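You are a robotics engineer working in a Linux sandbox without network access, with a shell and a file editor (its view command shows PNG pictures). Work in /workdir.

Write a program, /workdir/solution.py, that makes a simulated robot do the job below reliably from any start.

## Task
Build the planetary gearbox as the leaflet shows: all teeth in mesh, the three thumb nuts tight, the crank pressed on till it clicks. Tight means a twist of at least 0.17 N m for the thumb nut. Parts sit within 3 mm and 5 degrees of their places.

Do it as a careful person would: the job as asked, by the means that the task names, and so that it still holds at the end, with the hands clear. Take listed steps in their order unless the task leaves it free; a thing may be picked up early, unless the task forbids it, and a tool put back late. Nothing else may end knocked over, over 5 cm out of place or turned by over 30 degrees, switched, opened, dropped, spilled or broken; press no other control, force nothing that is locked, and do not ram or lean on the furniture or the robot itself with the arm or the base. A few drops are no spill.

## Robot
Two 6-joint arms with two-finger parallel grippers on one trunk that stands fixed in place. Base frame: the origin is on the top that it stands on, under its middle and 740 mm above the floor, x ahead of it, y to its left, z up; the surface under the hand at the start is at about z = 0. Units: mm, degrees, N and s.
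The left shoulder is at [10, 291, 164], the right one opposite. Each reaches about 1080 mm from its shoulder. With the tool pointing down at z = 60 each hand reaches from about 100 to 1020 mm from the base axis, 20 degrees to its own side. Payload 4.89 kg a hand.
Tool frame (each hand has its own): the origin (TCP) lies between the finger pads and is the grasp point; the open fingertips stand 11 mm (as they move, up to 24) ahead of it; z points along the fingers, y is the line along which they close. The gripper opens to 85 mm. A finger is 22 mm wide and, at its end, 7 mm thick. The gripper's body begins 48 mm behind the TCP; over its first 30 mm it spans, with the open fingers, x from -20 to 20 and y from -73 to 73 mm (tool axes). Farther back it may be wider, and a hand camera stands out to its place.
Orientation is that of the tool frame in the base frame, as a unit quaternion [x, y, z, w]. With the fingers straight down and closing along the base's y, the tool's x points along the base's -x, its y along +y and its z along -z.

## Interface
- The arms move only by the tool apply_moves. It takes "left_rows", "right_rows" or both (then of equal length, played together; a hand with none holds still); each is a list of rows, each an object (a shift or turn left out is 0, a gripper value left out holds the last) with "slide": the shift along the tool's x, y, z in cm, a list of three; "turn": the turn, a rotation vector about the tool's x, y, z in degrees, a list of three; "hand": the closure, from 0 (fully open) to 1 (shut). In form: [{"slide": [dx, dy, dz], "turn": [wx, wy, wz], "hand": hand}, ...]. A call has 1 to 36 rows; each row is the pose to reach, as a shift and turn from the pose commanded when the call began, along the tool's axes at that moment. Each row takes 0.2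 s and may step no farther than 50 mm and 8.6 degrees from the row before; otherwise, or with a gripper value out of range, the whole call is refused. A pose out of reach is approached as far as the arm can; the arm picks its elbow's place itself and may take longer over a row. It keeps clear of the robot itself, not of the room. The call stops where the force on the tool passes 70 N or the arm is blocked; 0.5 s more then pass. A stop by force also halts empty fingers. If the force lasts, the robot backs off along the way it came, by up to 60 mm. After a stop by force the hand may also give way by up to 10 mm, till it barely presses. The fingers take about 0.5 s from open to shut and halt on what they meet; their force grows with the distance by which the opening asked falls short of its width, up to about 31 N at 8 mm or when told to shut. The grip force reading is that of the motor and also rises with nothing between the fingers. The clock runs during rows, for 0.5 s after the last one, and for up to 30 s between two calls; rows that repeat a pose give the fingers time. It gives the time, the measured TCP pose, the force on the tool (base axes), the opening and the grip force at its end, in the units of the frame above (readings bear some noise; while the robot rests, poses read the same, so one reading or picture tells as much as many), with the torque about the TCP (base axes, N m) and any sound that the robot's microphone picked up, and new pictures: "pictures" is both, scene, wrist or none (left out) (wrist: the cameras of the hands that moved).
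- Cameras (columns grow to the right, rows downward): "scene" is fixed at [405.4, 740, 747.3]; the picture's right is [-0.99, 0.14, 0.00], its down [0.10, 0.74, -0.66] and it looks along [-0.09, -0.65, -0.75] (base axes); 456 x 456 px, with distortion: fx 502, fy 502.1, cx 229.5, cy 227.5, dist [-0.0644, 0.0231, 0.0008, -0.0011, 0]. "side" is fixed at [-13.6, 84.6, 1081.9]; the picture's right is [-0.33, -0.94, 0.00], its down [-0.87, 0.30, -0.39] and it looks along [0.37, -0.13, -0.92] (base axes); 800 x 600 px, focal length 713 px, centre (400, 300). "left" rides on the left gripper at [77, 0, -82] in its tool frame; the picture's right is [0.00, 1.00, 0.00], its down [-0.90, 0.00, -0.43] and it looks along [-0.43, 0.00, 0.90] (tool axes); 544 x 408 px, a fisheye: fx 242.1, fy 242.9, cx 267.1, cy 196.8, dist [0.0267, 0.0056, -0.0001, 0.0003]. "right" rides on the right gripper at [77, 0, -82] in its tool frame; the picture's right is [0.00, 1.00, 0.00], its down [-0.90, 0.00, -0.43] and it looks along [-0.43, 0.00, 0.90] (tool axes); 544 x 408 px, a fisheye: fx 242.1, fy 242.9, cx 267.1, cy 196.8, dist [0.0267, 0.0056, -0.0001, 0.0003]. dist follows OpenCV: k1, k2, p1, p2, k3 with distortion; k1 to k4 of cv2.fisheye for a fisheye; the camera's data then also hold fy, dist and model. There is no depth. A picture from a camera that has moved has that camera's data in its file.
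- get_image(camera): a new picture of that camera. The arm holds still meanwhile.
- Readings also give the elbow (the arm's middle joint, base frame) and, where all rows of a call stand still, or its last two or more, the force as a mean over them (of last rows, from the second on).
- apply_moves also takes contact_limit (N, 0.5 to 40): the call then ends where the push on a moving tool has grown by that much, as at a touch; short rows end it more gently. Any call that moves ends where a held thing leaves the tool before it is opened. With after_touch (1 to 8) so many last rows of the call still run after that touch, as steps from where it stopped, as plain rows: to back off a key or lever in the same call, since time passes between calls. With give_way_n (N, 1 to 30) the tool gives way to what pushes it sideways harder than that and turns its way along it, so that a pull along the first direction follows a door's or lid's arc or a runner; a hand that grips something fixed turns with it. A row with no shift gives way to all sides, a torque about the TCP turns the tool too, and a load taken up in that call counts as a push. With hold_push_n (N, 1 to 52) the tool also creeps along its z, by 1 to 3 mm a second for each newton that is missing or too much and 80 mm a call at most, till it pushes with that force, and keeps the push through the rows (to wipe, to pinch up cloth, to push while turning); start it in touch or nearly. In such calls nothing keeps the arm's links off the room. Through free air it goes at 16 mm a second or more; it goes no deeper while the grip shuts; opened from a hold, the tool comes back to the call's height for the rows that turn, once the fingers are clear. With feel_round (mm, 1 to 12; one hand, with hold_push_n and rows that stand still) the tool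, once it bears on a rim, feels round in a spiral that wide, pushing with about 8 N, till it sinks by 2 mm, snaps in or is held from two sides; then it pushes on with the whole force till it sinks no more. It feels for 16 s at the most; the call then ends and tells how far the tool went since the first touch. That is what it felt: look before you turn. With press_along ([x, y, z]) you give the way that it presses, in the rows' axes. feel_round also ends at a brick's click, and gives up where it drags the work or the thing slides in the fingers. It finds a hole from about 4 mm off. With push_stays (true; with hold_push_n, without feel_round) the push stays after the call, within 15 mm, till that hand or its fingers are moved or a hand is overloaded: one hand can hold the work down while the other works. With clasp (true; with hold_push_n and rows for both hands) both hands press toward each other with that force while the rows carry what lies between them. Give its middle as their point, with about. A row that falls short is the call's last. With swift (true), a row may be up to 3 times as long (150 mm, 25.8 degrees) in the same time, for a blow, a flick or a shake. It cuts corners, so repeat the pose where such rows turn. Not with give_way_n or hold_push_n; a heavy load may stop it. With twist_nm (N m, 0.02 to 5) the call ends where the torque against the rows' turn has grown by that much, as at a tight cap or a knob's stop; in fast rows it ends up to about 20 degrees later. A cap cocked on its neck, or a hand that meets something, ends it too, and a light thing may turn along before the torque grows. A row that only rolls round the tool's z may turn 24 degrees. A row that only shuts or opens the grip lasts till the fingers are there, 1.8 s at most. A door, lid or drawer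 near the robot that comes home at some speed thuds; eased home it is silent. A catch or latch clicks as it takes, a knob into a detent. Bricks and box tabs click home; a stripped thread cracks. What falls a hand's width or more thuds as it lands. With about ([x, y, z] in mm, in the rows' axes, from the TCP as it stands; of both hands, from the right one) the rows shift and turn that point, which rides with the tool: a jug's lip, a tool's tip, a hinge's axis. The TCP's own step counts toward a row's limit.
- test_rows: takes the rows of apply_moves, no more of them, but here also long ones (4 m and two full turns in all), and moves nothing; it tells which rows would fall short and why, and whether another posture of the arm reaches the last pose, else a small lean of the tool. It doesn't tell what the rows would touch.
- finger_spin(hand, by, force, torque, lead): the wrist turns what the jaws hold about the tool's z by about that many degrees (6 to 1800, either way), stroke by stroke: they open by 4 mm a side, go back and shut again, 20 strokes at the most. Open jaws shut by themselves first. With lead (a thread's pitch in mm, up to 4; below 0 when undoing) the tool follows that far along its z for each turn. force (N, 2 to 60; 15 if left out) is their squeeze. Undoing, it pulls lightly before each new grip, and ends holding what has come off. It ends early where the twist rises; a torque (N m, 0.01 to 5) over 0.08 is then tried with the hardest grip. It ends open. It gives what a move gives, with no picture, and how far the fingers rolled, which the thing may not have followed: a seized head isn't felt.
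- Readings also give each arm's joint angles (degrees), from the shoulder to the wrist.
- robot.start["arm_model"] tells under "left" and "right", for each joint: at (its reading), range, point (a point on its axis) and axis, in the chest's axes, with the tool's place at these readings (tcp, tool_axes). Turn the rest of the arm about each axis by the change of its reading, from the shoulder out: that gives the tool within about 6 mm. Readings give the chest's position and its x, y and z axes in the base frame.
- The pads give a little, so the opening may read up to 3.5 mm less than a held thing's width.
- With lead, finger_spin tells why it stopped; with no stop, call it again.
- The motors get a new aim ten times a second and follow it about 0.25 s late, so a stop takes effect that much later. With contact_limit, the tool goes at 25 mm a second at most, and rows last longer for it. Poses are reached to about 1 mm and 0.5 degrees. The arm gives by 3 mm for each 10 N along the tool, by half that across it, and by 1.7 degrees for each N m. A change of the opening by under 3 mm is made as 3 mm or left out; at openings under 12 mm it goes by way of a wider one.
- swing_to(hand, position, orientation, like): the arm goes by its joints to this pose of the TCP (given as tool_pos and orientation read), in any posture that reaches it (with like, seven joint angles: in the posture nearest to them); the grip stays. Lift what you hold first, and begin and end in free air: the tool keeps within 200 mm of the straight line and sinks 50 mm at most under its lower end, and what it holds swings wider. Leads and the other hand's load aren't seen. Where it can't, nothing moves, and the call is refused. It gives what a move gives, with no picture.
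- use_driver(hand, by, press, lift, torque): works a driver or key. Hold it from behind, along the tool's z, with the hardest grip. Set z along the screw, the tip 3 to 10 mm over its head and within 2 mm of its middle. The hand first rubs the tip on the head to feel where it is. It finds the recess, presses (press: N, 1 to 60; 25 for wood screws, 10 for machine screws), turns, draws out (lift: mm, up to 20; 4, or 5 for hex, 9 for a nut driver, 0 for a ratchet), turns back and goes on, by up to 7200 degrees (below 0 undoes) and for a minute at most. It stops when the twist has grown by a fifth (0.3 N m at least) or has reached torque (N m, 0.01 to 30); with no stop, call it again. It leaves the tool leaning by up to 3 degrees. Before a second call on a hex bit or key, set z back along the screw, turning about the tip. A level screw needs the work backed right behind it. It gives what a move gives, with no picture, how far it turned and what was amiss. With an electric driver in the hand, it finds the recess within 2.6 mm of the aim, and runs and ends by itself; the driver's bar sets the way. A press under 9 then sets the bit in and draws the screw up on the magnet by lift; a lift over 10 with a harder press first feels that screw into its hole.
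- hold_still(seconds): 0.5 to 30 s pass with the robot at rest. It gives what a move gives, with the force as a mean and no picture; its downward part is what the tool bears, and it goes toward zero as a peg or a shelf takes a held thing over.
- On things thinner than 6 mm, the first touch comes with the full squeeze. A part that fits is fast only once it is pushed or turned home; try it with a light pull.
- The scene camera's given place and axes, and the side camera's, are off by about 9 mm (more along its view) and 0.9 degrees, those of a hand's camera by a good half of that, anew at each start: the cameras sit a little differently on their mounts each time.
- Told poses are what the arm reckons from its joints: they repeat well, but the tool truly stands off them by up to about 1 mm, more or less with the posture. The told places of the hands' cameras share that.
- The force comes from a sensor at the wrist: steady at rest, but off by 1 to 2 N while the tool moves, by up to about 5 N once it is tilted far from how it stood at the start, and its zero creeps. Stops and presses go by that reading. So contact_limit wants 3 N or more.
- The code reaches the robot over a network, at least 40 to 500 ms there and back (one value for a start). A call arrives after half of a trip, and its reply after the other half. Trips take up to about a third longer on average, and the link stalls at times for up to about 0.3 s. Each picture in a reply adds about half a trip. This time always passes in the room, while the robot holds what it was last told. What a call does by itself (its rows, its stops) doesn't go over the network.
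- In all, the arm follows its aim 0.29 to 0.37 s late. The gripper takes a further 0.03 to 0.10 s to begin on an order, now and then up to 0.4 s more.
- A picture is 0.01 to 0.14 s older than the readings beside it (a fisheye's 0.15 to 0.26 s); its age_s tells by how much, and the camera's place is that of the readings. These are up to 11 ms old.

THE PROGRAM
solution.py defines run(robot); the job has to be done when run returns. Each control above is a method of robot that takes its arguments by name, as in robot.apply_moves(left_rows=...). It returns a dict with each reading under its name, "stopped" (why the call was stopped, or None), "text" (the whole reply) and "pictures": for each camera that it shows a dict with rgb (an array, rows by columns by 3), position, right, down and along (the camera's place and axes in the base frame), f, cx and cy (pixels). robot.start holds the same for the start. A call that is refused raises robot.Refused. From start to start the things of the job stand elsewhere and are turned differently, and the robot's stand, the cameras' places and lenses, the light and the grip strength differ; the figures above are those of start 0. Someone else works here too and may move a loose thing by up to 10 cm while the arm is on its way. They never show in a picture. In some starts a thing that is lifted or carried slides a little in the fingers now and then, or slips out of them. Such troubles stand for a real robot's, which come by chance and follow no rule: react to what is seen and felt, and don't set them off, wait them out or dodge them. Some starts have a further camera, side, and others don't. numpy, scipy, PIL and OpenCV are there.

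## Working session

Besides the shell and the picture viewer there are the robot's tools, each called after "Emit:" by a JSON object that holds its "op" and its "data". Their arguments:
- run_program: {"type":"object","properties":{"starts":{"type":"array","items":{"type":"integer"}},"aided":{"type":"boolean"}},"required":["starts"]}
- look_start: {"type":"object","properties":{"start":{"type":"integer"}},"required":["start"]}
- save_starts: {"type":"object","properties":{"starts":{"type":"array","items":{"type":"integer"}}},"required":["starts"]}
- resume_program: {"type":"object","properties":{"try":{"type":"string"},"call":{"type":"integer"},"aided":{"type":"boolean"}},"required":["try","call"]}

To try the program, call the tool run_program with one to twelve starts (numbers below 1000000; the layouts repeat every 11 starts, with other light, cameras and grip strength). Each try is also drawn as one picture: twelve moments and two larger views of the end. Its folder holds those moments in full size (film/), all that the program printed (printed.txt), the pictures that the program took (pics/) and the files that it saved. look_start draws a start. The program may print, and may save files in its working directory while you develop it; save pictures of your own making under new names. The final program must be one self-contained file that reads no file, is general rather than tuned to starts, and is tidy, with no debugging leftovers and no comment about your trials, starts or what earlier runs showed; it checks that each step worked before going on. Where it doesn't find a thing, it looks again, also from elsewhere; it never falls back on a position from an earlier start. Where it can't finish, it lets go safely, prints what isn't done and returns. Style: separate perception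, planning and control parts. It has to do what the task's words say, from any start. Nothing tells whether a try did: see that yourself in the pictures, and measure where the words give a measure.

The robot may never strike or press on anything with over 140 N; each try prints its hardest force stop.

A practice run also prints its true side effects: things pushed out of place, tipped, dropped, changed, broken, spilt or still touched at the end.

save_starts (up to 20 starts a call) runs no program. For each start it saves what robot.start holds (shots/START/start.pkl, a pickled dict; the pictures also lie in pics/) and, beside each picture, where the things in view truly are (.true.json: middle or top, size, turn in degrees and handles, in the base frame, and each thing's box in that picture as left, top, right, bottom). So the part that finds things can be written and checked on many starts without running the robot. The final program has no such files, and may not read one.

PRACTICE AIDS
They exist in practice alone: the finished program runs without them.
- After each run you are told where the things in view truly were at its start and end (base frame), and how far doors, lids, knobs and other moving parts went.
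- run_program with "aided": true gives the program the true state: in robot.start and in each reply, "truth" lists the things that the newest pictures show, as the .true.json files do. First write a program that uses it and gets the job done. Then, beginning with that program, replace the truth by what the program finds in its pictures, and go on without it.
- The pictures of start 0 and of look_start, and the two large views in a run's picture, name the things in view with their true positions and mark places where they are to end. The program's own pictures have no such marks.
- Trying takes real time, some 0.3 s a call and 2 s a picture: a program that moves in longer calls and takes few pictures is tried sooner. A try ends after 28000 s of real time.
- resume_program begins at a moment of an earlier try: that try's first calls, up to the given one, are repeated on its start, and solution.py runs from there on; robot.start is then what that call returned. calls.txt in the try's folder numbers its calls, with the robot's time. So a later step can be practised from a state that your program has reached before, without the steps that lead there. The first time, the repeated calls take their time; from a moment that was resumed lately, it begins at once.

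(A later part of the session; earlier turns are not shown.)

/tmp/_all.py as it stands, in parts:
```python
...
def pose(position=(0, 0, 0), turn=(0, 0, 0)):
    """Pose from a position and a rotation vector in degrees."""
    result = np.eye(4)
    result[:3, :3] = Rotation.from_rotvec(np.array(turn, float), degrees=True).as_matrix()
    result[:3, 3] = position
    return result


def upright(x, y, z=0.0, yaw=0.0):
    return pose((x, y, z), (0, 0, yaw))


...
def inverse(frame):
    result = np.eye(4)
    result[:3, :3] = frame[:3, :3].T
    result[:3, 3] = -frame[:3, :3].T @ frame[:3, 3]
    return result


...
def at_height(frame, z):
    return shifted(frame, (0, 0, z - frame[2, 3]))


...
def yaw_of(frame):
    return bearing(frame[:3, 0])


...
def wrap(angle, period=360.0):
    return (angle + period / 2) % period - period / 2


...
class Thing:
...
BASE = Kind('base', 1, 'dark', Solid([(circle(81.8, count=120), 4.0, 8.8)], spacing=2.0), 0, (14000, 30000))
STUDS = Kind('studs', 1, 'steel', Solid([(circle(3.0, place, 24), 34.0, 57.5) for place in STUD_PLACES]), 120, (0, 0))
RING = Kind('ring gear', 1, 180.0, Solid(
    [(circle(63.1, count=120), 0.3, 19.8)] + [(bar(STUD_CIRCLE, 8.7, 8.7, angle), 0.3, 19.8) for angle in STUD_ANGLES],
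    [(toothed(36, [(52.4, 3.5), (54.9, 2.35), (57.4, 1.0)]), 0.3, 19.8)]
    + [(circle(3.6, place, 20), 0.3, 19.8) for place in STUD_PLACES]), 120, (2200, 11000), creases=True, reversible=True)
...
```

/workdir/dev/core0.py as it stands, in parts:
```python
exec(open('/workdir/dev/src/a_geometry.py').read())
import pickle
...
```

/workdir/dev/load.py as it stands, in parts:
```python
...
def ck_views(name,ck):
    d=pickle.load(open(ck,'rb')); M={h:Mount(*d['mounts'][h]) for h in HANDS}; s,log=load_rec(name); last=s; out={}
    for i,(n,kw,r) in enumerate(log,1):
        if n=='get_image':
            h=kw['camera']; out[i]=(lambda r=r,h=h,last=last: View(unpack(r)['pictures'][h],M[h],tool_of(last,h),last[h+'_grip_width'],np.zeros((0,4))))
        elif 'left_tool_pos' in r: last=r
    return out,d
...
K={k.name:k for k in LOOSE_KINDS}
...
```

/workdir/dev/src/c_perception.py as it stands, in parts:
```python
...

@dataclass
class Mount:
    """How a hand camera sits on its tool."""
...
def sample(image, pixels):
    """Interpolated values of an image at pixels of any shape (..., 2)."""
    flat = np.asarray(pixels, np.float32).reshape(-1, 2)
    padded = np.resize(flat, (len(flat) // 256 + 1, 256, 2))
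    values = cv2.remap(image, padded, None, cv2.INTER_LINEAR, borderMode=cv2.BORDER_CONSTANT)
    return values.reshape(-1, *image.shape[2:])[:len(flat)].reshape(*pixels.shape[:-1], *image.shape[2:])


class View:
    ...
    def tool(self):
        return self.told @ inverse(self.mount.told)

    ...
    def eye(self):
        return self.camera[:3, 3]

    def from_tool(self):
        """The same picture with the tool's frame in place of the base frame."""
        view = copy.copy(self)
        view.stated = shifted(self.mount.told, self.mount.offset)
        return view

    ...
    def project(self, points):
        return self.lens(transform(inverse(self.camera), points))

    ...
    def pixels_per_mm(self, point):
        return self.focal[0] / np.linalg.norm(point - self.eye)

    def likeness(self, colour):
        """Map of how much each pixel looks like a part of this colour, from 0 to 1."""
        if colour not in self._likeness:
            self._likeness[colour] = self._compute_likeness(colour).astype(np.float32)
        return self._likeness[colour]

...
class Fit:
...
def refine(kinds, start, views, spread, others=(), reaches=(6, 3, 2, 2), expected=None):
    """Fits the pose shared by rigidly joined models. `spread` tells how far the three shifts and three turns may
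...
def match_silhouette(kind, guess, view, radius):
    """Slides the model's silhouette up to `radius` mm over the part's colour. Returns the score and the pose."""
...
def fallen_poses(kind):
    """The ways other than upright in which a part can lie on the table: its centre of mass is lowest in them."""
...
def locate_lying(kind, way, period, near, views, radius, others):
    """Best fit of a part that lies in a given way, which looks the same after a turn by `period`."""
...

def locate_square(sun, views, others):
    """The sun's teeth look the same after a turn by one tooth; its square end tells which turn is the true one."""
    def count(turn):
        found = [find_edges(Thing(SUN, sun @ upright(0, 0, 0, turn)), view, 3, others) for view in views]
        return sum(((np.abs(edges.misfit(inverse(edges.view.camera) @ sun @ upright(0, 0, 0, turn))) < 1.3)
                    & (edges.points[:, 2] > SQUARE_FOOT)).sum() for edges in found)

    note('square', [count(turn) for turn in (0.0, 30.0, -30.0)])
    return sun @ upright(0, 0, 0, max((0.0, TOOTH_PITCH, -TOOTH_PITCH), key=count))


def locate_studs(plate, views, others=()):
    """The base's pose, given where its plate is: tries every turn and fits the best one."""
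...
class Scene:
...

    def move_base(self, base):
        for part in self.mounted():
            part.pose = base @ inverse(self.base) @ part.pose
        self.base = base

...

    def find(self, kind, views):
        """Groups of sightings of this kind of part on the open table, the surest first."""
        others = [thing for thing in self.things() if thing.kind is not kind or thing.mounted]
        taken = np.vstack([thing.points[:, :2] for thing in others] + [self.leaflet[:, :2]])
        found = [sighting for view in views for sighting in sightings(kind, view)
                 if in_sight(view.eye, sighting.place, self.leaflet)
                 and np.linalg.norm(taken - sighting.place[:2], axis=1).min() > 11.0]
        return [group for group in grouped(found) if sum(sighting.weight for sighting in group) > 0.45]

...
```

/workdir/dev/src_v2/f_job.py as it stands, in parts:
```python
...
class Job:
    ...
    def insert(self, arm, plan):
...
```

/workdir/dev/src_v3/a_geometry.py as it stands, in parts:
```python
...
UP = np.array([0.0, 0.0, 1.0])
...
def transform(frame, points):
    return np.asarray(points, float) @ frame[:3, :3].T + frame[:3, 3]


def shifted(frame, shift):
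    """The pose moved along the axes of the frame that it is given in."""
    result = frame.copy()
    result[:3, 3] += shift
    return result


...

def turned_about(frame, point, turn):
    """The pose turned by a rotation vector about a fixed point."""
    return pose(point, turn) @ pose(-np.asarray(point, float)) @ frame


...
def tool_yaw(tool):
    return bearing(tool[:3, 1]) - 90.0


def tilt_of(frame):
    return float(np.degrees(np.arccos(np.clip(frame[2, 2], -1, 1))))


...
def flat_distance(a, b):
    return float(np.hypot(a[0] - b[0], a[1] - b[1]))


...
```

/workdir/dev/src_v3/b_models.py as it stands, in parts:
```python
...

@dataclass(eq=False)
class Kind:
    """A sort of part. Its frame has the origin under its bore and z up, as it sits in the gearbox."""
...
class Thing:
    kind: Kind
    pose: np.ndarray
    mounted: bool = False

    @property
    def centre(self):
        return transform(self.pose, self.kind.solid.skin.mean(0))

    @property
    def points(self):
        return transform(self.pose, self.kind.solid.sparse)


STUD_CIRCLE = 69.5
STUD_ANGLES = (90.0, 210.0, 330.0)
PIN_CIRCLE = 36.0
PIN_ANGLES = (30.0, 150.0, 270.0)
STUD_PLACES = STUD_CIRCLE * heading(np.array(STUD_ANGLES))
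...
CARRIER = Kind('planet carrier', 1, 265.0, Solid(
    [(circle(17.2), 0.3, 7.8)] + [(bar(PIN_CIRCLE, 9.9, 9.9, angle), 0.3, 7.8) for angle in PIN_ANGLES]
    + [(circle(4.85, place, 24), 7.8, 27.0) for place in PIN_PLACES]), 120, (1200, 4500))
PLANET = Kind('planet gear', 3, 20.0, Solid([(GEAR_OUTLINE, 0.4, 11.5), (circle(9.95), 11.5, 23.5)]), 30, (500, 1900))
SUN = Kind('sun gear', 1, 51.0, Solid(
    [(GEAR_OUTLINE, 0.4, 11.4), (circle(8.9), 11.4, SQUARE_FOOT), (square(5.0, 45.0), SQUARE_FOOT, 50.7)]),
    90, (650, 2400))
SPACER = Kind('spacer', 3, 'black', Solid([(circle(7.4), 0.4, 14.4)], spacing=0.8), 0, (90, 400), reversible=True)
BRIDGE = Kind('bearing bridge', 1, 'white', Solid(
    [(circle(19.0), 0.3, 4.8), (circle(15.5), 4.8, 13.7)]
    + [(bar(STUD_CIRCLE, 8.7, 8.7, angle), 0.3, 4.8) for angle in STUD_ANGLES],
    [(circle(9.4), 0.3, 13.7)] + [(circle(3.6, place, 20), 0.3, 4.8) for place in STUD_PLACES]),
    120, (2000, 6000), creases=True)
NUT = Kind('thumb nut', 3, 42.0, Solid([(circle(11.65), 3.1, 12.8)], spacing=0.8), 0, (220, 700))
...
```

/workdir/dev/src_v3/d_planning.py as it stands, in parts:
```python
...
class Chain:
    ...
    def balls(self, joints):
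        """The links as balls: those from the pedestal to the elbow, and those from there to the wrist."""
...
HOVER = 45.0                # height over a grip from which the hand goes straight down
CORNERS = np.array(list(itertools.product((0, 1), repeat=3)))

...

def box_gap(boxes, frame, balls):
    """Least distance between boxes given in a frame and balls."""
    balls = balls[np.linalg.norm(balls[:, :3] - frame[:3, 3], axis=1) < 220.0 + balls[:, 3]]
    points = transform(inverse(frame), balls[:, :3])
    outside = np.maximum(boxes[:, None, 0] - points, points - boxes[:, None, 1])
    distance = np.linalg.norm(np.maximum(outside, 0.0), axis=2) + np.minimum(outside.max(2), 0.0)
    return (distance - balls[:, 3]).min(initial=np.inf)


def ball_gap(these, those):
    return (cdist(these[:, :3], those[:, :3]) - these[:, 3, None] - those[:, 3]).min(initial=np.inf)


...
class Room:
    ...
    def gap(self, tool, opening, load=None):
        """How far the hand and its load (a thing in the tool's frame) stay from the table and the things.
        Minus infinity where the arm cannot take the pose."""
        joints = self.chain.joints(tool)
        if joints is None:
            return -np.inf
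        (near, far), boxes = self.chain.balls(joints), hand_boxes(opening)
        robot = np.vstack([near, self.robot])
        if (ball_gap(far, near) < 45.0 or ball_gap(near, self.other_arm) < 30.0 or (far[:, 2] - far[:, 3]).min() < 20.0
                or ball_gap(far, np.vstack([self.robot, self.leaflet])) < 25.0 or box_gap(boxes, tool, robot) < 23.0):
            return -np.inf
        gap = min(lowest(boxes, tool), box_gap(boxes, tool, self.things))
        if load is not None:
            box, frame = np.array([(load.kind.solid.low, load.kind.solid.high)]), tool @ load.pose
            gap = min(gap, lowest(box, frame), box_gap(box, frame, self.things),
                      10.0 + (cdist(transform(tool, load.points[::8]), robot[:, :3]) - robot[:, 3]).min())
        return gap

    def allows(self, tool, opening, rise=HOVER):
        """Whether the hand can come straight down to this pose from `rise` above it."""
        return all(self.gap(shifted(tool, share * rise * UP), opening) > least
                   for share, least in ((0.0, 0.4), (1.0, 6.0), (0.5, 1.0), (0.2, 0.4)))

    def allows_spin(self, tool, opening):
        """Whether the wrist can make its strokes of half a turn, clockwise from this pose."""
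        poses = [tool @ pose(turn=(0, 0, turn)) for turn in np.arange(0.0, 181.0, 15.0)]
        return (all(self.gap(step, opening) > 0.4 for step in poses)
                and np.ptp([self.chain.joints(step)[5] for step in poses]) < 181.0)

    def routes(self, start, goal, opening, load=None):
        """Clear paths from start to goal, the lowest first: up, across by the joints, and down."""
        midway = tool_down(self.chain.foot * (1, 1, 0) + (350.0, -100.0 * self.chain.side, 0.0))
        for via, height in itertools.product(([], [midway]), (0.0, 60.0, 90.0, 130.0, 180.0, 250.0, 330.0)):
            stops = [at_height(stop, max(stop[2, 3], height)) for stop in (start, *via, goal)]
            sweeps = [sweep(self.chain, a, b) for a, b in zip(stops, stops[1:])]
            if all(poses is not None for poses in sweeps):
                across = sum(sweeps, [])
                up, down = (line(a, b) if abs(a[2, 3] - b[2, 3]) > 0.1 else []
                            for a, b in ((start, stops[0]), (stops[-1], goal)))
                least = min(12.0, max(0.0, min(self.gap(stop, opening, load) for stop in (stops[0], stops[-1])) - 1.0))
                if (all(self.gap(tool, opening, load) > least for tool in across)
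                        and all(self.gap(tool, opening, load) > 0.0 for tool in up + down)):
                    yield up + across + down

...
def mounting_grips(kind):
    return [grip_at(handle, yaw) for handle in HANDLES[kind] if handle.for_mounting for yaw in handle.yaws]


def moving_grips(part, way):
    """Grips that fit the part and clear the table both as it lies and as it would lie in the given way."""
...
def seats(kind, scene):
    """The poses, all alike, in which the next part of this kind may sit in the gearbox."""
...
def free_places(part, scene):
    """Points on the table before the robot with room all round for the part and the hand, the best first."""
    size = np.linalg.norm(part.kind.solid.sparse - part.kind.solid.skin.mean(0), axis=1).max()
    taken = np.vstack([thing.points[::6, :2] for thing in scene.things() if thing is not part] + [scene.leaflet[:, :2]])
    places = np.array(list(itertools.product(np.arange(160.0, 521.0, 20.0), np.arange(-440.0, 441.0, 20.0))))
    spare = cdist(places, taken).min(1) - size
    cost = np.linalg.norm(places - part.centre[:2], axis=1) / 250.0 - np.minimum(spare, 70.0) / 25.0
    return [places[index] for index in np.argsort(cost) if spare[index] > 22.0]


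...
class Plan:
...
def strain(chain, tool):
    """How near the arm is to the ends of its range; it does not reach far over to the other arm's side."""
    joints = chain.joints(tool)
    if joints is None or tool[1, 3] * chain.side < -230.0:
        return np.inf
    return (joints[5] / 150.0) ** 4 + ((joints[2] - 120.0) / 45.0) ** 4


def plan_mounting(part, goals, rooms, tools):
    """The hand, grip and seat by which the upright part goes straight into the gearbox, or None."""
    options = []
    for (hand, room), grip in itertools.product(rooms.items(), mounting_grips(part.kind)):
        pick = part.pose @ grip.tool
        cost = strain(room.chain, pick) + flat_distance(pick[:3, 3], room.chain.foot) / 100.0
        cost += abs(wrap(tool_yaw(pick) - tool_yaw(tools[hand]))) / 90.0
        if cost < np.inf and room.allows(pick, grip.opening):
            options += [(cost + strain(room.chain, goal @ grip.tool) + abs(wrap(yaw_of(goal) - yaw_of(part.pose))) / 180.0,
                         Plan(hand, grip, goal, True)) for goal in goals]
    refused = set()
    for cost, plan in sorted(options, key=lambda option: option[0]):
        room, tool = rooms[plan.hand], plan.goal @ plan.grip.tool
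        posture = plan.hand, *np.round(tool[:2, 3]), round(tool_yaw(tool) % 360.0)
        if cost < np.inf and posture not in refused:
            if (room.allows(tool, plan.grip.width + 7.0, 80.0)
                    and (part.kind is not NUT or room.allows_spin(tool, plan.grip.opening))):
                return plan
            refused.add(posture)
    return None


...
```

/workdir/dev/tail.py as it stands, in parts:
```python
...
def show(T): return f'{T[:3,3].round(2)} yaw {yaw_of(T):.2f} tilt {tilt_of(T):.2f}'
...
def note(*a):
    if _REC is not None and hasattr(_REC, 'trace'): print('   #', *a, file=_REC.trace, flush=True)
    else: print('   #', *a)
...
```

```bash
cd /workdir; cat > dev/off/track.py <<'E'
import sys; sys.path.insert(0,'/workdir/dev')
from load import *
import load; load.note=lambda *a:None
def lev(f): return upright(*f[:3,3],yaw_of(f))
for name in sys.argv[1:]:
    V,ck=ck_views(name,sorted(glob.glob(f'/workdir/runs/{name}/ck*.pkl'))[0])
    for c in pickle.load(open(f'/workdir/dev/off/{name}.calls.pkl','rb')):
        if c[0]!='track' or len(c[1])!=2 or c[1][0]>(215 if name[-1]=='0' else 425 if name[-1]=='8' else 340): continue
        _,ns,base,mounted,L=c; vs=[V[n]() for n in ns]; M=[Thing(K[a],lev(b),True) for a,b in mounted]; base=lev(base)
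        s=f'{ns[1]} {L[0][:9]:9s}'
        for kinds,start,sp in [([RING],M[0].pose,(10,10,.5,.01,.01,5))] if M else [([BASE,STUDS],base,(10,10,.5,.01,.01,3))]:
            r=[]
            for w in (vs,vs[:1],vs[1:]):
                held=[Thing(K[L[0]],v.tool@L[1]) for v in w]
                f=refine(kinds,start,w,sp,[m for m in M if m.kind not in kinds]+held,(10,5,3,2)); r.append(f)
            R=vs[1].tool[:3,:3].T
            for f,l in zip(r[1:],'AB'): s+=f' {l} {(R@(f.pose-r[0].pose)[:3,3])} {wrap(yaw_of(f.pose)-yaw_of(r[0].pose)):5.2f} s{f.support:.2f} n{f.count}'
        if M:
            b=lev(r[2].pose@inverse(M[0].pose)@base); b[2,3]=0; M2=[Thing(m.kind,at_height(lev(r[2].pose@inverse(M[0].pose)@m.pose),m.pose[2,3])) for m in M]
            f=refine([STUDS],b,vs[1:],(.6,.6,.3,.01,.01,.6),M2+held,(3,2,2)); s+=f' | studs {(f.pose-b)[:2,3]} {wrap(yaw_of(f.pose)-yaw_of(b)):5.2f} s{f.support:.2f} n{f.count}'
        print(s)
E
(OMP_NUM_THREADS=1 python dev/off/track.py 020_start1 > /tmp/r1.txt 2>&1 &) ; OMP_NUM_THREADS=1 python dev/off/track.py 020_start0 020_start8;  cat /tmp/r1.txt
```

```text
84 ring gear A [-0.04  0.06 -0.03]  0.05 s0.75 n235 B [-0.06 -0.18 -0.15] -0.01 s0.87 n242
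123 planet ca A [ 0.02 -0.02 -0.02] -0.02 s0.87 n782 B [0.01 0.02 0.29]  0.05 s0.79 n781 | studs [0.11 0.46] -0.34 s0.54 n80
144 planet ge A [0.06 0.1  0.02] -0.03 s0.82 n1226 B [-0.09 -0.13  0.  ]  0.03 s0.80 n956 | studs [ 0.47 -0.22] -0.70 s0.37 n44
169 planet ge A [-0.01  0.08  0.  ]  0.04 s0.75 n1174 B [-0.01 -0.12  0.13] -0.05 s0.72 n881 | studs [-0.1   0.12] -0.40 s0.39 n44
192 planet ge A [ 0.18  0.22 -0.01] -0.04 s0.83 n974 B [-0.23 -0.33  0.11] -0.04 s0.80 n1147 | studs [0.25 0.69] -0.29 s0.60 n90
213 sun gear  A [0.04 0.18 0.02]  0.01 s0.83 n1167 B [-0.06 -0.3  -0.02]  0.02 s0.80 n1021 | studs [0.46 0.51] -0.27 s0.62 n95
85 ring gear A [-0.14  0.13  0.38] -0.25 s0.76 n282 B [-0.02 -0.46  0.72] -0.44 s0.84 n235
124 planet ca A [0.06 0.06 0.07] -0.01 s0.88 n833 B [-0.08 -0.07  0.36]  0.03 s0.79 n775 | studs [0.28 0.14] -0.09 s0.56 n84
145 planet ge A [ 0.01 -0.05 -0.02] -0.01 s0.82 n1084 B [-0.04  0.05  0.22]  0.03 s0.77 n1171 | studs [ 0.37 -0.35]  0.11 s0.50 n75
166 planet ge A [ 0.04  0.07 -0.03]  0.02 s0.80 n1123 B [-0.08 -0.11  0.16] -0.06 s0.80 n975 | studs [ 0.22 -0.39]  0.51 s0.41 n49
207 planet ge A [-0.02 -0.07 -0.15] -0.00 s0.80 n1168 B [-0.02  0.09  0.27] -0.01 s0.73 n893 | studs [-0.43 -0.8 ] -0.37 s0.51 n47
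245 sun gear  A [-0.06 -0.17 -0.03]  0.01 s0.81 n1162 B [0.1  0.28 0.07]  0.07 s0.83 n946 | studs [0.58 0.66] -0.92 s0.55 n67
291 spacer    A [0.1  0.12 0.27] -0.01 s0.76 n944 B [-0.28 -0.2   0.16] -0.02 s0.75 n550 | studs [-0.09 -0.01]  0.11 s0.48 n29
337 spacer    A [ 0.04 -0.01 -0.12] -0.00 s0.76 n1073 B [-0.12  0.05  0.33] -0.01 s0.78 n1124 | studs [0.08 0.13] -0.10 s0.43 n67
383 spacer    A [-0.08 -0.03 -0.12]  0.02 s0.84 n538 B [ 0.06  0.03 -0.02]  0.02 s0.84 n1112 | studs [-0.59 -0.22]  0.04 s0.48 n59
404 bearing b A [ 0.07 -0.18  0.03] -0.00 s0.78 n954 B [-0.04  0.21 -0.  ]  0.01 s0.80 n668 | studs [-0.2  -0.06]  0.09 s0.39 n31
427 thumb nut A [0.12 0.01 0.03]  0.03 s0.72 n736 B [-0.16 -0.04  0.16] -0.03 s0.79 n506 | studs [0.05 0.03]  0.12 s0.30 n16
84 ring gear A [-0.34  0.15  0.49] -0.49 s0.76 n251 B [-0.13 -0.52  0.96] -1.37 s0.92 n247
124 planet ca A [0.1  0.02 0.04]  0.03 s0.83 n814 B [-0.12 -0.04  0.12] -0.02 s0.72 n775 | studs [0.18 0.16]  0.43 s0.51 n76
145 planet ge A [-0.04  0.21 -0.03] -0.04 s0.74 n1052 B [-0.07 -0.26  0.03] -0.04 s0.68 n834 | studs [0.12 0.92]  0.11 s0.66 n59
166 planet ge A [0.12 0.2  0.07] -0.02 s0.75 n1021 B [-0.25 -0.28  0.19] -0.09 s0.75 n853 | studs [ 0.7  -0.13] -0.18 s0.37 n45
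187 planet ge A [ 0.    0.2  -0.02] -0.04 s0.80 n1011 B [-0.08 -0.33  0.07]  0.01 s0.77 n1014 | studs [0.12 1.02] -0.58 s0.45 n81
208 sun gear  A [0.06 0.26 0.05] -0.01 s0.78 n1110 B [-0.22 -0.48  0.21] -0.03 s0.72 n911 | studs [-0.41  0.39]  0.58 s0.52 n75
229 spacer    A [ 0.01 -0.02  0.17]  0.00 s0.77 n877 B [-0.14 -0.03  0.1 ] -0.02 s0.71 n570 | studs [0.02 0.25]  0.28 s0.33 n25
252 spacer    A [0.25 0.12 0.19] -0.07 s0.79 n1116 B [-0.29 -0.05  0.12] -0.07 s0.81 n760 | studs [0.4  0.46] -0.21 s0.28 n26
290 spacer    A [0.13 0.15 0.  ] -0.02 s0.77 n538 B [-0.16 -0.18  0.01] -0.09 s0.82 n1110 | studs [-0.14  0.47] -0.27 s0.45 n57
311 bearing b A [-0.1  -0.04 -0.05] -0.00 s0.83 n1057 B [ 0.15  0.04 -0.18]  0.01 s0.75 n550 | studs [ 0.16 -0.12] -0.05 s0.17 n8
334 thumb nut A [0.16 0.15 0.03] -0.05 s0.75 n722 B [-0.28 -0.31  0.35] -0.04 s0.76 n504 | studs [-0.24 -0.51]  0.10 s0.31 n16
```

```bash
cd /workdir; grep -h "feel_round" runs/0*/trace.txt | sed -E "s/.* g=[0-9.]+ //" | sed -E "s/[0-9]+\.[0-9]+/N/g; s/-N/N/g" | sort | uniq -c | sort -rn | cut -c1-420 | head; python - <<'E'
import pickle
s,log=pickle.load(open('/workdir/runs/015_start0/rec.pkl','rb'))
for n,kw,r in log:
    if n=='get_image' and 'truth' in r:
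        t=r['truth']; t=t['things'] if isinstance(t,dict) else t
        for x in t[:3]+t[-2:]: print(x)
        print(r.keys()); break
s,log=pickle.load(open('/workdir/runs/020_start0/rec.pkl','rb'))
for n,kw,r in log:
    if 'feel_round' in kw: print({k:v for k,v in r.items() if not k.startswith(('left','right','chest','text'))}); break
E
```

```text
     15 STOP stopped in row 8 (left hand): it sank and bears again, or is held from two sides; the commanded pose is now the measured one the left tool went since the first touch: [N, N, N]
     14  the left tool went since the first touch: [N, N, N]
      1 STOP stopped in row 8 (right hand): it sank and bears again, or is held from two sides; the commanded pose is now the measured one the right tool went since the first touch: [N, N, N]
      1 STOP stopped in row 3 (right hand): it sank and bears again, or is held from two sides; the commanded pose is now the measured one the right tool went since the first touch: [N, N, N]
{'name': 'gearbox base', 'centre': [270.0, -37.0, 29.0], 'size': [164.0, 164.0, 58.0], 'yaw': -130.0, 'tilt': 0, 'foot_top_z': [0.0, 58.0]}
{'name': 'ring gear', 'centre': [276.0, -41.0, 20.0], 'size': [138.0, 140.0, 20.0], 'yaw': -130.0, 'tilt': 0, 'foot_top_z': [10.0, 30.0]}
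{'name': 'planet carrier', 'centre': [264.0, -31.0, 24.0], 'size': [82.0, 74.0, 28.0], 'yaw': -131.0, 'tilt': 0, 'foot_top_z': [10.0, 38.0]}
{'name': 'crank', 'centre': [197.0, -214.0, 10.0], 'size': [58.0, 24.0, 36.0], 'yaw': -153.0, 'tilt': 90, 'foot_top_z': [-5.0, 25.0]}
{'name': 'gearbox leaflet', 'centre': [624.0, -52.0, 133.0], 'size': [420.0, 193.0, 265.0], 'yaw': -86.0, 'tilt': 0, 'foot_top_z': [0.0, 265.0]}
dict_keys(['stopped', 'text', 'taken', 'truth', 'pictures'])
{'stopped': 'stopped in row 8 (left hand): it sank and bears again, or is held from two sides; the commanded pose is now the measured one', 'clock': 248.9, 'the left tool went since the first touch': [-2.9, 0.5, -20.0], 'stopped in row 8 (left hand)': 'it sank and bears again, or is held from two sides; the commanded pose is now the measured one', 'pictures': {}}
```

```bash
cd /workdir; python - <<'E'
def sub(s,a,b):
    assert s.count(a)==1,(s.count(a),a); return s.replace(a,b)
def cut(s,a,b,new):
    i=s.index(a); j=s.index(b,i) if b else len(s); return s[:i]+new+s[j:]

# geometry
s=open('dev/src/a_geometry.py').read()
s=sub(s,'''def turned_about(''','''def levelled(frame, z):
    """The upright pose at this height that has the place and the yaw of the given one."""
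    return upright(*frame[:2, 3], z, yaw_of(frame))


def turned_about(''')
open('dev/src/a_geometry.py','w').write(s)

s=open('dev/src/b_models.py').read()
s=sub(s,'''    mounted: bool = False

''','''    mounted: bool = False
    fast: bool = False      # whether a nut is tight or the crank has clicked

''')
open('dev/src/b_models.py','w').write(s)

# perception
s=open('dev/src/c_perception.py').read()
s=sub(s,'''def locate_square(''','''def seen_apart(kind, first, second, view):
    """How far apart two poses of a held part lie across the line of sight; along it, one picture tells little."""
    view, points = view.from_tool(), [Thing(kind, frame).points for frame in (first, second)]
    pixels = np.linalg.norm(view.project(points[0]) - view.project(points[1]), axis=1).mean()
    return pixels / view.pixels_per_mm(points[0].mean(0))


def best_turn(things, centre, views):
    """The turn about an upright axis, of a third of a circle at most, that best lays the things on their colours."""
    def agreement(turn):
        frame = turned_about(np.eye(4), centre, turn * UP)
        return sum(sample(view.likeness(thing.kind.colour) * view.free, view.project(transform(frame, thing.points))).sum()
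                   for thing in things for view in views)

    return max(np.arange(-60.0, 60.0, 1.5), key=agreement)


def locate_square(''')
s=cut(s,'    def move_base(','    def find(self','''    def _move_gearbox(self, start, end):
        """Moves the base and all that is mounted in the way that takes one pose to another."""
        motion = end @ inverse(start)
        self.base = levelled(motion @ self.base, 0.0)
        for part in self.mounted():
            part.pose = levelled(motion @ part.pose, part.pose[2, 3])

    def _turn_carrier(self, carrier, end):
        """Gives the carrier a new pose; the planets go with it and roll in the ring."""
        turn = wrap(yaw_of(end) - yaw_of(carrier.pose))
        for planet in self.mounted(PLANET):
            planet.pose = upright(*(end @ inverse(carrier.pose) @ planet.pose)[:3, 3], yaw_of(planet.pose) - 2.0 * turn)
        carrier.pose = end

    def track(self, views, load=None):
        """Follows the gearbox, which slides easily on the table, and the parts that can turn in it. Returns
        whether the views show them near where they were."""
        held = [Thing(load.kind, view.tool @ load.pose) for view in views if load]

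        def fitted(kinds, start, shift, turn, reaches):
            others = [part for part in self.mounted() if part.kind not in kinds] + held
            fit = refine(kinds, start, views, (shift, shift, 0.5, 0.01, 0.01, turn), others, reaches)
            note('   ', kinds[0].name, show(fit.pose), round(fit.support, 2), fit.count, 'moved', (fit.pose - start)[:3, 3])
            return levelled(fit.pose, start[2, 3]) if fit.support > 0.5 and fit.count > 40 else None

        wide, narrow = (10, 5, 3, 2), (4, 3, 2)
        for ring in self.mounted(RING):
            placed = fitted([RING], ring.pose, 10.0, 5.0, wide)
            if placed is None:
                return False
            self._move_gearbox(ring.pose, placed)
        if not self.mounted(SPACER):
            placed = fitted([BASE, STUDS], self.base, 10.0, 3.0, narrow if self.mounted() else wide)
            if placed is None and not self.mounted():
                return False
            self.base = self.base if placed is None else placed
        for carrier in [] if self.mounted(SUN) else self.mounted(CARRIER):
            placed = fitted([CARRIER], carrier.pose, 1.0, 4.0, (6, 3, 2))
            if placed is None:
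                return len(self.mounted(PLANET)) == PLANET.count
            self._turn_carrier(carrier, placed)
        for sun in [] if self.mounted(BRIDGE) else self.mounted(SUN):
            placed = fitted([SUN], sun.pose, 1.0, 4.0, narrow)
            sun.pose = sun.pose if placed is None else placed
        return True

    def find_gearbox(self, view):
        """Looks for the gearbox in a wide circle round where it was, and for how it and its carrier are turned."""
        if not self.mounted():
            plate = locate_lying(BASE, np.eye(4), 0, self.base[:3, 3], [view], 130.0, ())
            note('find base', show(plate.pose), plate.support)
            if plate.support > 0.4:
                self.base = levelled(locate_studs(upright(*plate.pose[:2, 3], 0.0, yaw_of(self.base)), [view]).pose, 0.0)
            return
        ring = self.mounted(RING)[0]
        found = match_silhouette(RING, ring.pose, view, 130.0)[1]
        for _ in range(2):
            self._move_gearbox(ring.pose, found)
            turn = best_turn(self.mounted(RING) + self.mounted(BRIDGE) + self.mounted(NUT), ring.pose[:3, 3], [view])
            self._move_gearbox(ring.pose, ring.pose @ upright(0, 0, 0, turn))
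            found = match_silhouette(RING, ring.pose, view, 8.0)[1]
        for carrier in self.mounted(CARRIER):
            turn = best_turn([carrier, *self.mounted(PLANET)], ring.pose[:3, 3], [view])
            self._turn_carrier(carrier, carrier.pose @ upright(0, 0, 0, turn))
        note('find gearbox', show(ring.pose), [show(c.pose) for c in self.mounted(CARRIER)])

''')
open('dev/src/c_perception.py','w').write(s)

# planning
s=open('dev/src/d_planning.py').read()
s=sub(s,'''        for via, height in itertools.product(([], [midway]), (0.0, 60.0, 90.0, 130.0, 180.0, 250.0, 330.0)):
''','''        heights = (0.0, 60.0, 90.0) * (flat_distance(start[:3, 3], goal[:3, 3]) < 90.0) + TRAVEL_HEIGHTS
        for via, height in itertools.product(([], [midway]), heights):
''')
s=sub(s,'''CORNERS = ''','''TRAVEL_HEIGHTS = (112.0, 140.0, 180.0, 250.0, 330.0)        # over any loose part, wherever it may have got to
CORNERS = ''')
s=sub(s,'''@dataclass
class Grip:''','''@dataclass(eq=False)
class Grip:''')
s=cut(s,'def plan_mounting(',None,'''def seatings(kind, goals, rooms):
    """For each hand and grip, the goals into which they can set a part of this kind."""
    verdicts, found = {}, {}
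    for (hand, room), grip, goal in itertools.product(rooms.items(), mounting_grips(kind), goals):
        tool = goal @ grip.tool
        posture = hand, *np.round(tool[:2, 3]), round(tool_yaw(tool)) % 360
        if posture not in verdicts:
            verdicts[posture] = (strain(room.chain, tool) < np.inf and room.allows(tool, grip.width + 7.0, 80.0)
                                 and (kind is not NUT or room.allows_spin(tool, grip.opening)))
        if verdicts[posture]:
            found.setdefault((hand, grip), []).append(goal)
    return found


def plan_mounting(start, choices, rooms, tools):
    """The best of the seatings by which an upright part can be taken from where it stands, or None."""
    options = []
    for (hand, grip), goals in choices.items():
        chain, pick = rooms[hand].chain, start @ grip.tool
        cost = strain(chain, pick) + flat_distance(pick[:3, 3], chain.foot) / 100.0
        cost += abs(wrap(tool_yaw(pick) - tool_yaw(tools[hand]))) / 90.0
        if cost < np.inf:
            costs = [strain(chain, goal @ grip.tool) + abs(wrap(yaw_of(goal) - yaw_of(start))) / 180.0 for goal in goals]
            options.append((cost + min(costs), Plan(hand, grip, goals[int(np.argmin(costs))], True)))
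    return next((plan for _, plan in sorted(options, key=lambda option: option[0])
                 if rooms[plan.hand].allows(start @ plan.grip.tool, plan.grip.opening)), None)


def moves(part, way, places, rooms, tools):
    """Plans by which the part can be put down on the table, lying in the given way; a few for each good grip."""
    options = []
    for grip, (hand, room) in itertools.product(moving_grips(part, way), rooms.items()):
        pick = part.pose @ grip.tool
        cost = grip.cost + strain(room.chain, pick) + flat_distance(pick[:3, 3], room.chain.foot) / 150.0
        options.append((cost + abs(wrap(tool_yaw(pick) - tool_yaw(tools[hand]))) / 180.0, hand, grip))
    feasible = (option[1:] for option in sorted(options, key=lambda option: option[0])[:200]
                if option[0] < np.inf and rooms[option[1]].allows(part.pose @ option[2].tool, option[2].opening))
    for hand, grip in itertools.islice(feasible, 8):
        room, turn = rooms[hand], tool_yaw(part.pose @ grip.tool) - tool_yaw(way @ grip.tool)
        turned = [upright(0, 0, 0, turn + more) @ way for more in (0.0, -45.0, 45.0, -90.0, 90.0, -135.0, 135.0)]
        centred = [shifted(goal, Thing(part.kind, goal).centre * (-1, -1, 0)) for goal in turned]
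        goals = (shifted(goal, (*place, 0.0)) for place in places for goal in centred)
        goals = itertools.islice((goal for goal in goals if strain(room.chain, goal @ grip.tool) < 1.0), 400)
        for goal in itertools.islice((goal for goal in goals if room.allows(goal @ grip.tool, grip.opening)), 30):
            yield Plan(hand, grip, goal, False)


def plan_step(part, scene, rooms, tools):
    """How to mount the part, or else how to put it down so that it can be mounted or at least be stood upright."""
    kind = part.kind
    choices = seatings(kind, seats(kind, scene), rooms)
    plan = plan_mounting(part.pose, choices, rooms, tools) if part.standing else None
    if plan is not None or not choices:
        return plan
    places = free_places(part, scene)
    for plan in itertools.islice(moves(part, np.eye(4), places, rooms, tools), 90):
        if plan_mounting(plan.goal, choices, rooms, tools) is not None:
            return plan
    for way in fallen_poses(kind):
        onward = list(moving_grips(Thing(kind, way), np.eye(4)))[:40]
        for plan in itertools.islice(moves(part, way, places, rooms, tools), 40 if onward else 0):
            if any(strain(room.chain, plan.goal @ grip.tool) < 1.0 and room.allows(plan.goal @ grip.tool, grip.opening + 10.0)
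                   for grip in onward for room in rooms.values()):
                return plan
    return None
''')
s=sub(s,'''    return [places[index] for index in np.argsort(cost) if spare[index] > 22.0]
''','''    chosen = []
    for index in np.argsort(cost):
        if spare[index] > 22.0 and all(flat_distance(places[index], place) > 35.0 for place in chosen):
            chosen.append(places[index])
    return chosen
''')
open('dev/src/d_planning.py','w').write(s)

s=open('dev/src/b_models.py').read()
s=sub(s,'''        return transform(self.pose, self.kind.solid.sparse)
''','''        return transform(self.pose, self.kind.solid.sparse)

    @property
    def standing(self):
        """Whether it stands upright on the table."""
        return tilt_of(self.pose) < 4.0 and self.pose[2, 3] < 3.0
''')
open('dev/src/b_models.py','w').write(s)
E
cat > /tmp/p.sh <<'E'
cd /workdir; OMP_NUM_THREADS=1 timeout 550 python dev/off/plan.py "$@"
E
(bash /tmp/p.sh 0 1 2 3 4 5 > /tmp/r1.txt 2>&1 &); bash /tmp/p.sh 6 7 8 9 10; sleep 20; cat /tmp/r1.txt
```

```text
6 ring:l plan:l plan:l plan:l plan:l sun :l spac:r spac:r spac:r bear:r thum:r thum:r thum:r cran:r(move 10>10 54mm 1.5s) cran:r(move 45>45 25mm 1.0s) cran:r
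7 ring:l plan:l plan:r plan:l plan:l sun :l(move 5>5 39mm 8.1s) sun :l spac:r(move 15>15 112mm 7.8s) spac:r spac:r spac:r(move 20>20 123mm 8.5s) spac:r bear:r thum:r thum:r thum:r(move 10>10 46mm 20.4s) thum:r cran:r(move 45>45 156mm 2.8s) cran:r
8 ring:l plan:l(move 10>10 273mm 8.1s) plan:l plan:l plan:l plan:l sun :l(move 5>5 35mm 8.2s) sun :l spac:r spac:l spac:r bear:r thum:r thum:r(move 5>5 48mm 12.0s) thum:l thum:r cran:r(move 45>45 28mm 1.2s) cran:r
0 ring:l plan:l(move 10>10 36mm 8.3s) plan:l plan:l plan:r plan:l sun :l spac:r(move 10>10 108mm 8.7s) spac:r spac:r(move 5>5 94mm 7.0s) spac:r spac:r bear:r thum:l thum:r thum:r(move 15>15 86mm 20.6s) thum:r cran:r(move 16>16 24mm 2.5s) cran:r(move 45>45 115mm 3.2s) cran:r
1 ring:l plan:l(move 10>10 38mm 6.9s) plan:l plan:l plan:l plan:l sun :l spac:l spac:r spac:r(move 15>15 164mm 8.6s) spac:r bear:r thum:l thum:r thum:r cran:r(move 45>45 15mm 1.0s) cran:r
2 ring:l plan:l plan:r plan:l plan:l(move 15>15 63mm 8.4s) plan:l sun :l spac:l spac:r spac:r(move 20>20 113mm 5.8s) spac:r bear:r thum:l thum:l thum:r(move 10>10 47mm 17.4s) thum:r cran:r(move 45>45 12mm 1.2s) cran:r
```

```bash
cd /workdir; pkill -f off/plan.py; cat /tmp/r1.txt | tail -3 | cut -c1-200; OMP_NUM_THREADS=1 timeout 300 python -m cProfile -s tottime dev/off/plan.py 1 | head -24 | cut -c1-170
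```

```text
0 ring:l plan:l(move 10>10 36mm 8.3s) plan:l plan:l plan:r plan:l sun :l spac:r(move 10>10 108mm 8.7s) spac:r spac:r(move 5>5 94mm 7.0s) spac:r spac:r bear:r thum:l thum:r thum:r(move 15>15 86mm 20.6s
1 ring:l plan:l(move 10>10 38mm 6.9s) plan:l plan:l plan:l plan:l sun :l spac:l spac:r spac:r(move 15>15 164mm 8.6s) spac:r bear:r thum:l thum:r thum:r cran:r(move 45>45 15mm 1.0s) cran:r
2 ring:l plan:l plan:r plan:l plan:l(move 15>15 63mm 8.4s) plan:l sun :l spac:l spac:r spac:r(move 20>20 113mm 5.8s) spac:r bear:r thum:l thum:l thum:r(move 10>10 47mm 17.4s) thum:r cran:r(move 45>45 
1 ring:l plan:l(move 10>10 38mm 8.7s) plan:l plan:l plan:l plan:l sun :l spac:l spac:r spac:r(move 15>15 164mm 9.1s) spac:r bear:r thum:l thum:r thum:r cran:r(move 45>45 
         8173853 function calls (8155230 primitive calls) in 138.653 seconds

   Ordered by: internal time

   ncalls  tottime  percall  cumtime  percall filename:lineno(function)
   166514   61.201    0.000   61.201    0.000 {method 'reduce' of 'numpy.ufunc' objects}
    12488   42.338    0.003  114.763    0.009 _all.py:1050(box_gap)
    85384    9.087    0.000   27.945    0.000 _linalg.py:2623(norm)
    99768    2.865    0.000    2.928    0.000 _all.py:50(transform)
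   133683    2.276    0.000    2.984    0.000 _all.py:26(pose)
    15941    1.770    0.000    6.373    0.000 _all.py:997(joints)
    43496    1.192    0.000    2.089    0.000 function_base.py:26(linspace)
    14204    0.999    0.000    0.999    0.000 {built-in method scipy.spatial._distance_pybind.cdist_euclidean}
    44574    0.968    0.000    1.240    0.000 _index_tricks_impl.py:344(__getitem__)
    13961    0.784    0.000    1.962    0.000 _all.py:1059(ball_gap)
    15680    0.612    0.000    1.796    0.000 numeric.py:1556(cross)
   147499    0.607    0.000    0.816    0.000 _twodim_base_impl.py:176(eye)
     4784    0.606    0.000  123.510    0.026 _all.py:1095(gap)
    43323    0.541    0.000    5.414    0.000 _all.py:134(beads)
    31428    0.490    0.000    1.458    0.000 _all.py:88(heading)
    13158    0.473    0.000    0.730    0.000 _all.py:43(inverse)
    31430    0.438    0.000    0.519    0.000 shape_base.py:380(stack)
    94196    0.433    0.000    0.614    0.000 numeric.py:1420(normalize_axis_tuple)
```

```bash
cd /workdir; python - <<'E'
def cut(s,a,b,new):
    i=s.index(a); j=s.index(b,i) if b else len(s); return s[:i]+new+s[j:]
s=open('dev/src/d_planning.py').read()
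s=cut(s,'def box_gap(','def ball_gap','''def box_gap(boxes, frame, balls, ample=15.0):
    """Least distance between boxes given in a frame and balls, or `ample` where it is greater."""
    points, reach = frame[:3, :3].T @ (balls[:, :3] - frame[:3, 3]).T, balls[:, 3] + ample
    low, high = boxes[:, 0, :, None], boxes[:, 1, :, None]
    near = ((points > low.min(0) - reach) & (points < high.max(0) + reach)).all(0)
    points = np.ascontiguousarray(points[:, near])
    outside = np.maximum(low - points, points - high)
    distance = np.sqrt((np.maximum(outside, 0.0) ** 2).sum(1)) + np.minimum(outside.max(1), 0.0)
    return (distance - balls[near, 3]).min(initial=ample)


''')
s=s.replace('box_gap(boxes, tool, robot) < 23.0','box_gap(boxes, tool, robot, 25.0) < 23.0')
open('dev/src/d_planning.py','w').write(s)
E
OMP_NUM_THREADS=1 timeout 300 python -m cProfile -s tottime dev/off/plan.py 1 | head -14 | cut -c1-170
```

```text
1 ring:l plan:l(move 10>10 38mm 3.5s) plan:l plan:l plan:l plan:l sun :l spac:l spac:r spac:r(move 15>15 164mm 3.6s) spac:r bear:r thum:l thum:r thum:r cran:r(move 45>45 
         8048980 function calls (8030358 primitive calls) in 36.952 seconds

   Ordered by: internal time

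   ncalls  tottime  percall  cumtime  percall filename:lineno(function)
    12488   10.482    0.001   11.734    0.001 _all.py:1050(box_gap)
   133683    2.419    0.000    3.185    0.000 _all.py:26(pose)
    15941    1.723    0.000    6.346    0.000 _all.py:997(joints)
   191490    1.551    0.000    1.551    0.000 {method 'reduce' of 'numpy.ufunc' objects}
    43496    1.389    0.000    2.454    0.000 function_base.py:26(linspace)
    14204    1.195    0.000    1.195    0.000 {built-in method scipy.spatial._distance_pybind.cdist_euclidean}
    44574    1.127    0.000    1.444    0.000 _index_tricks_impl.py:344(__getitem__)
    87280    1.014    0.000    1.062    0.000 _all.py:50(transform)
```

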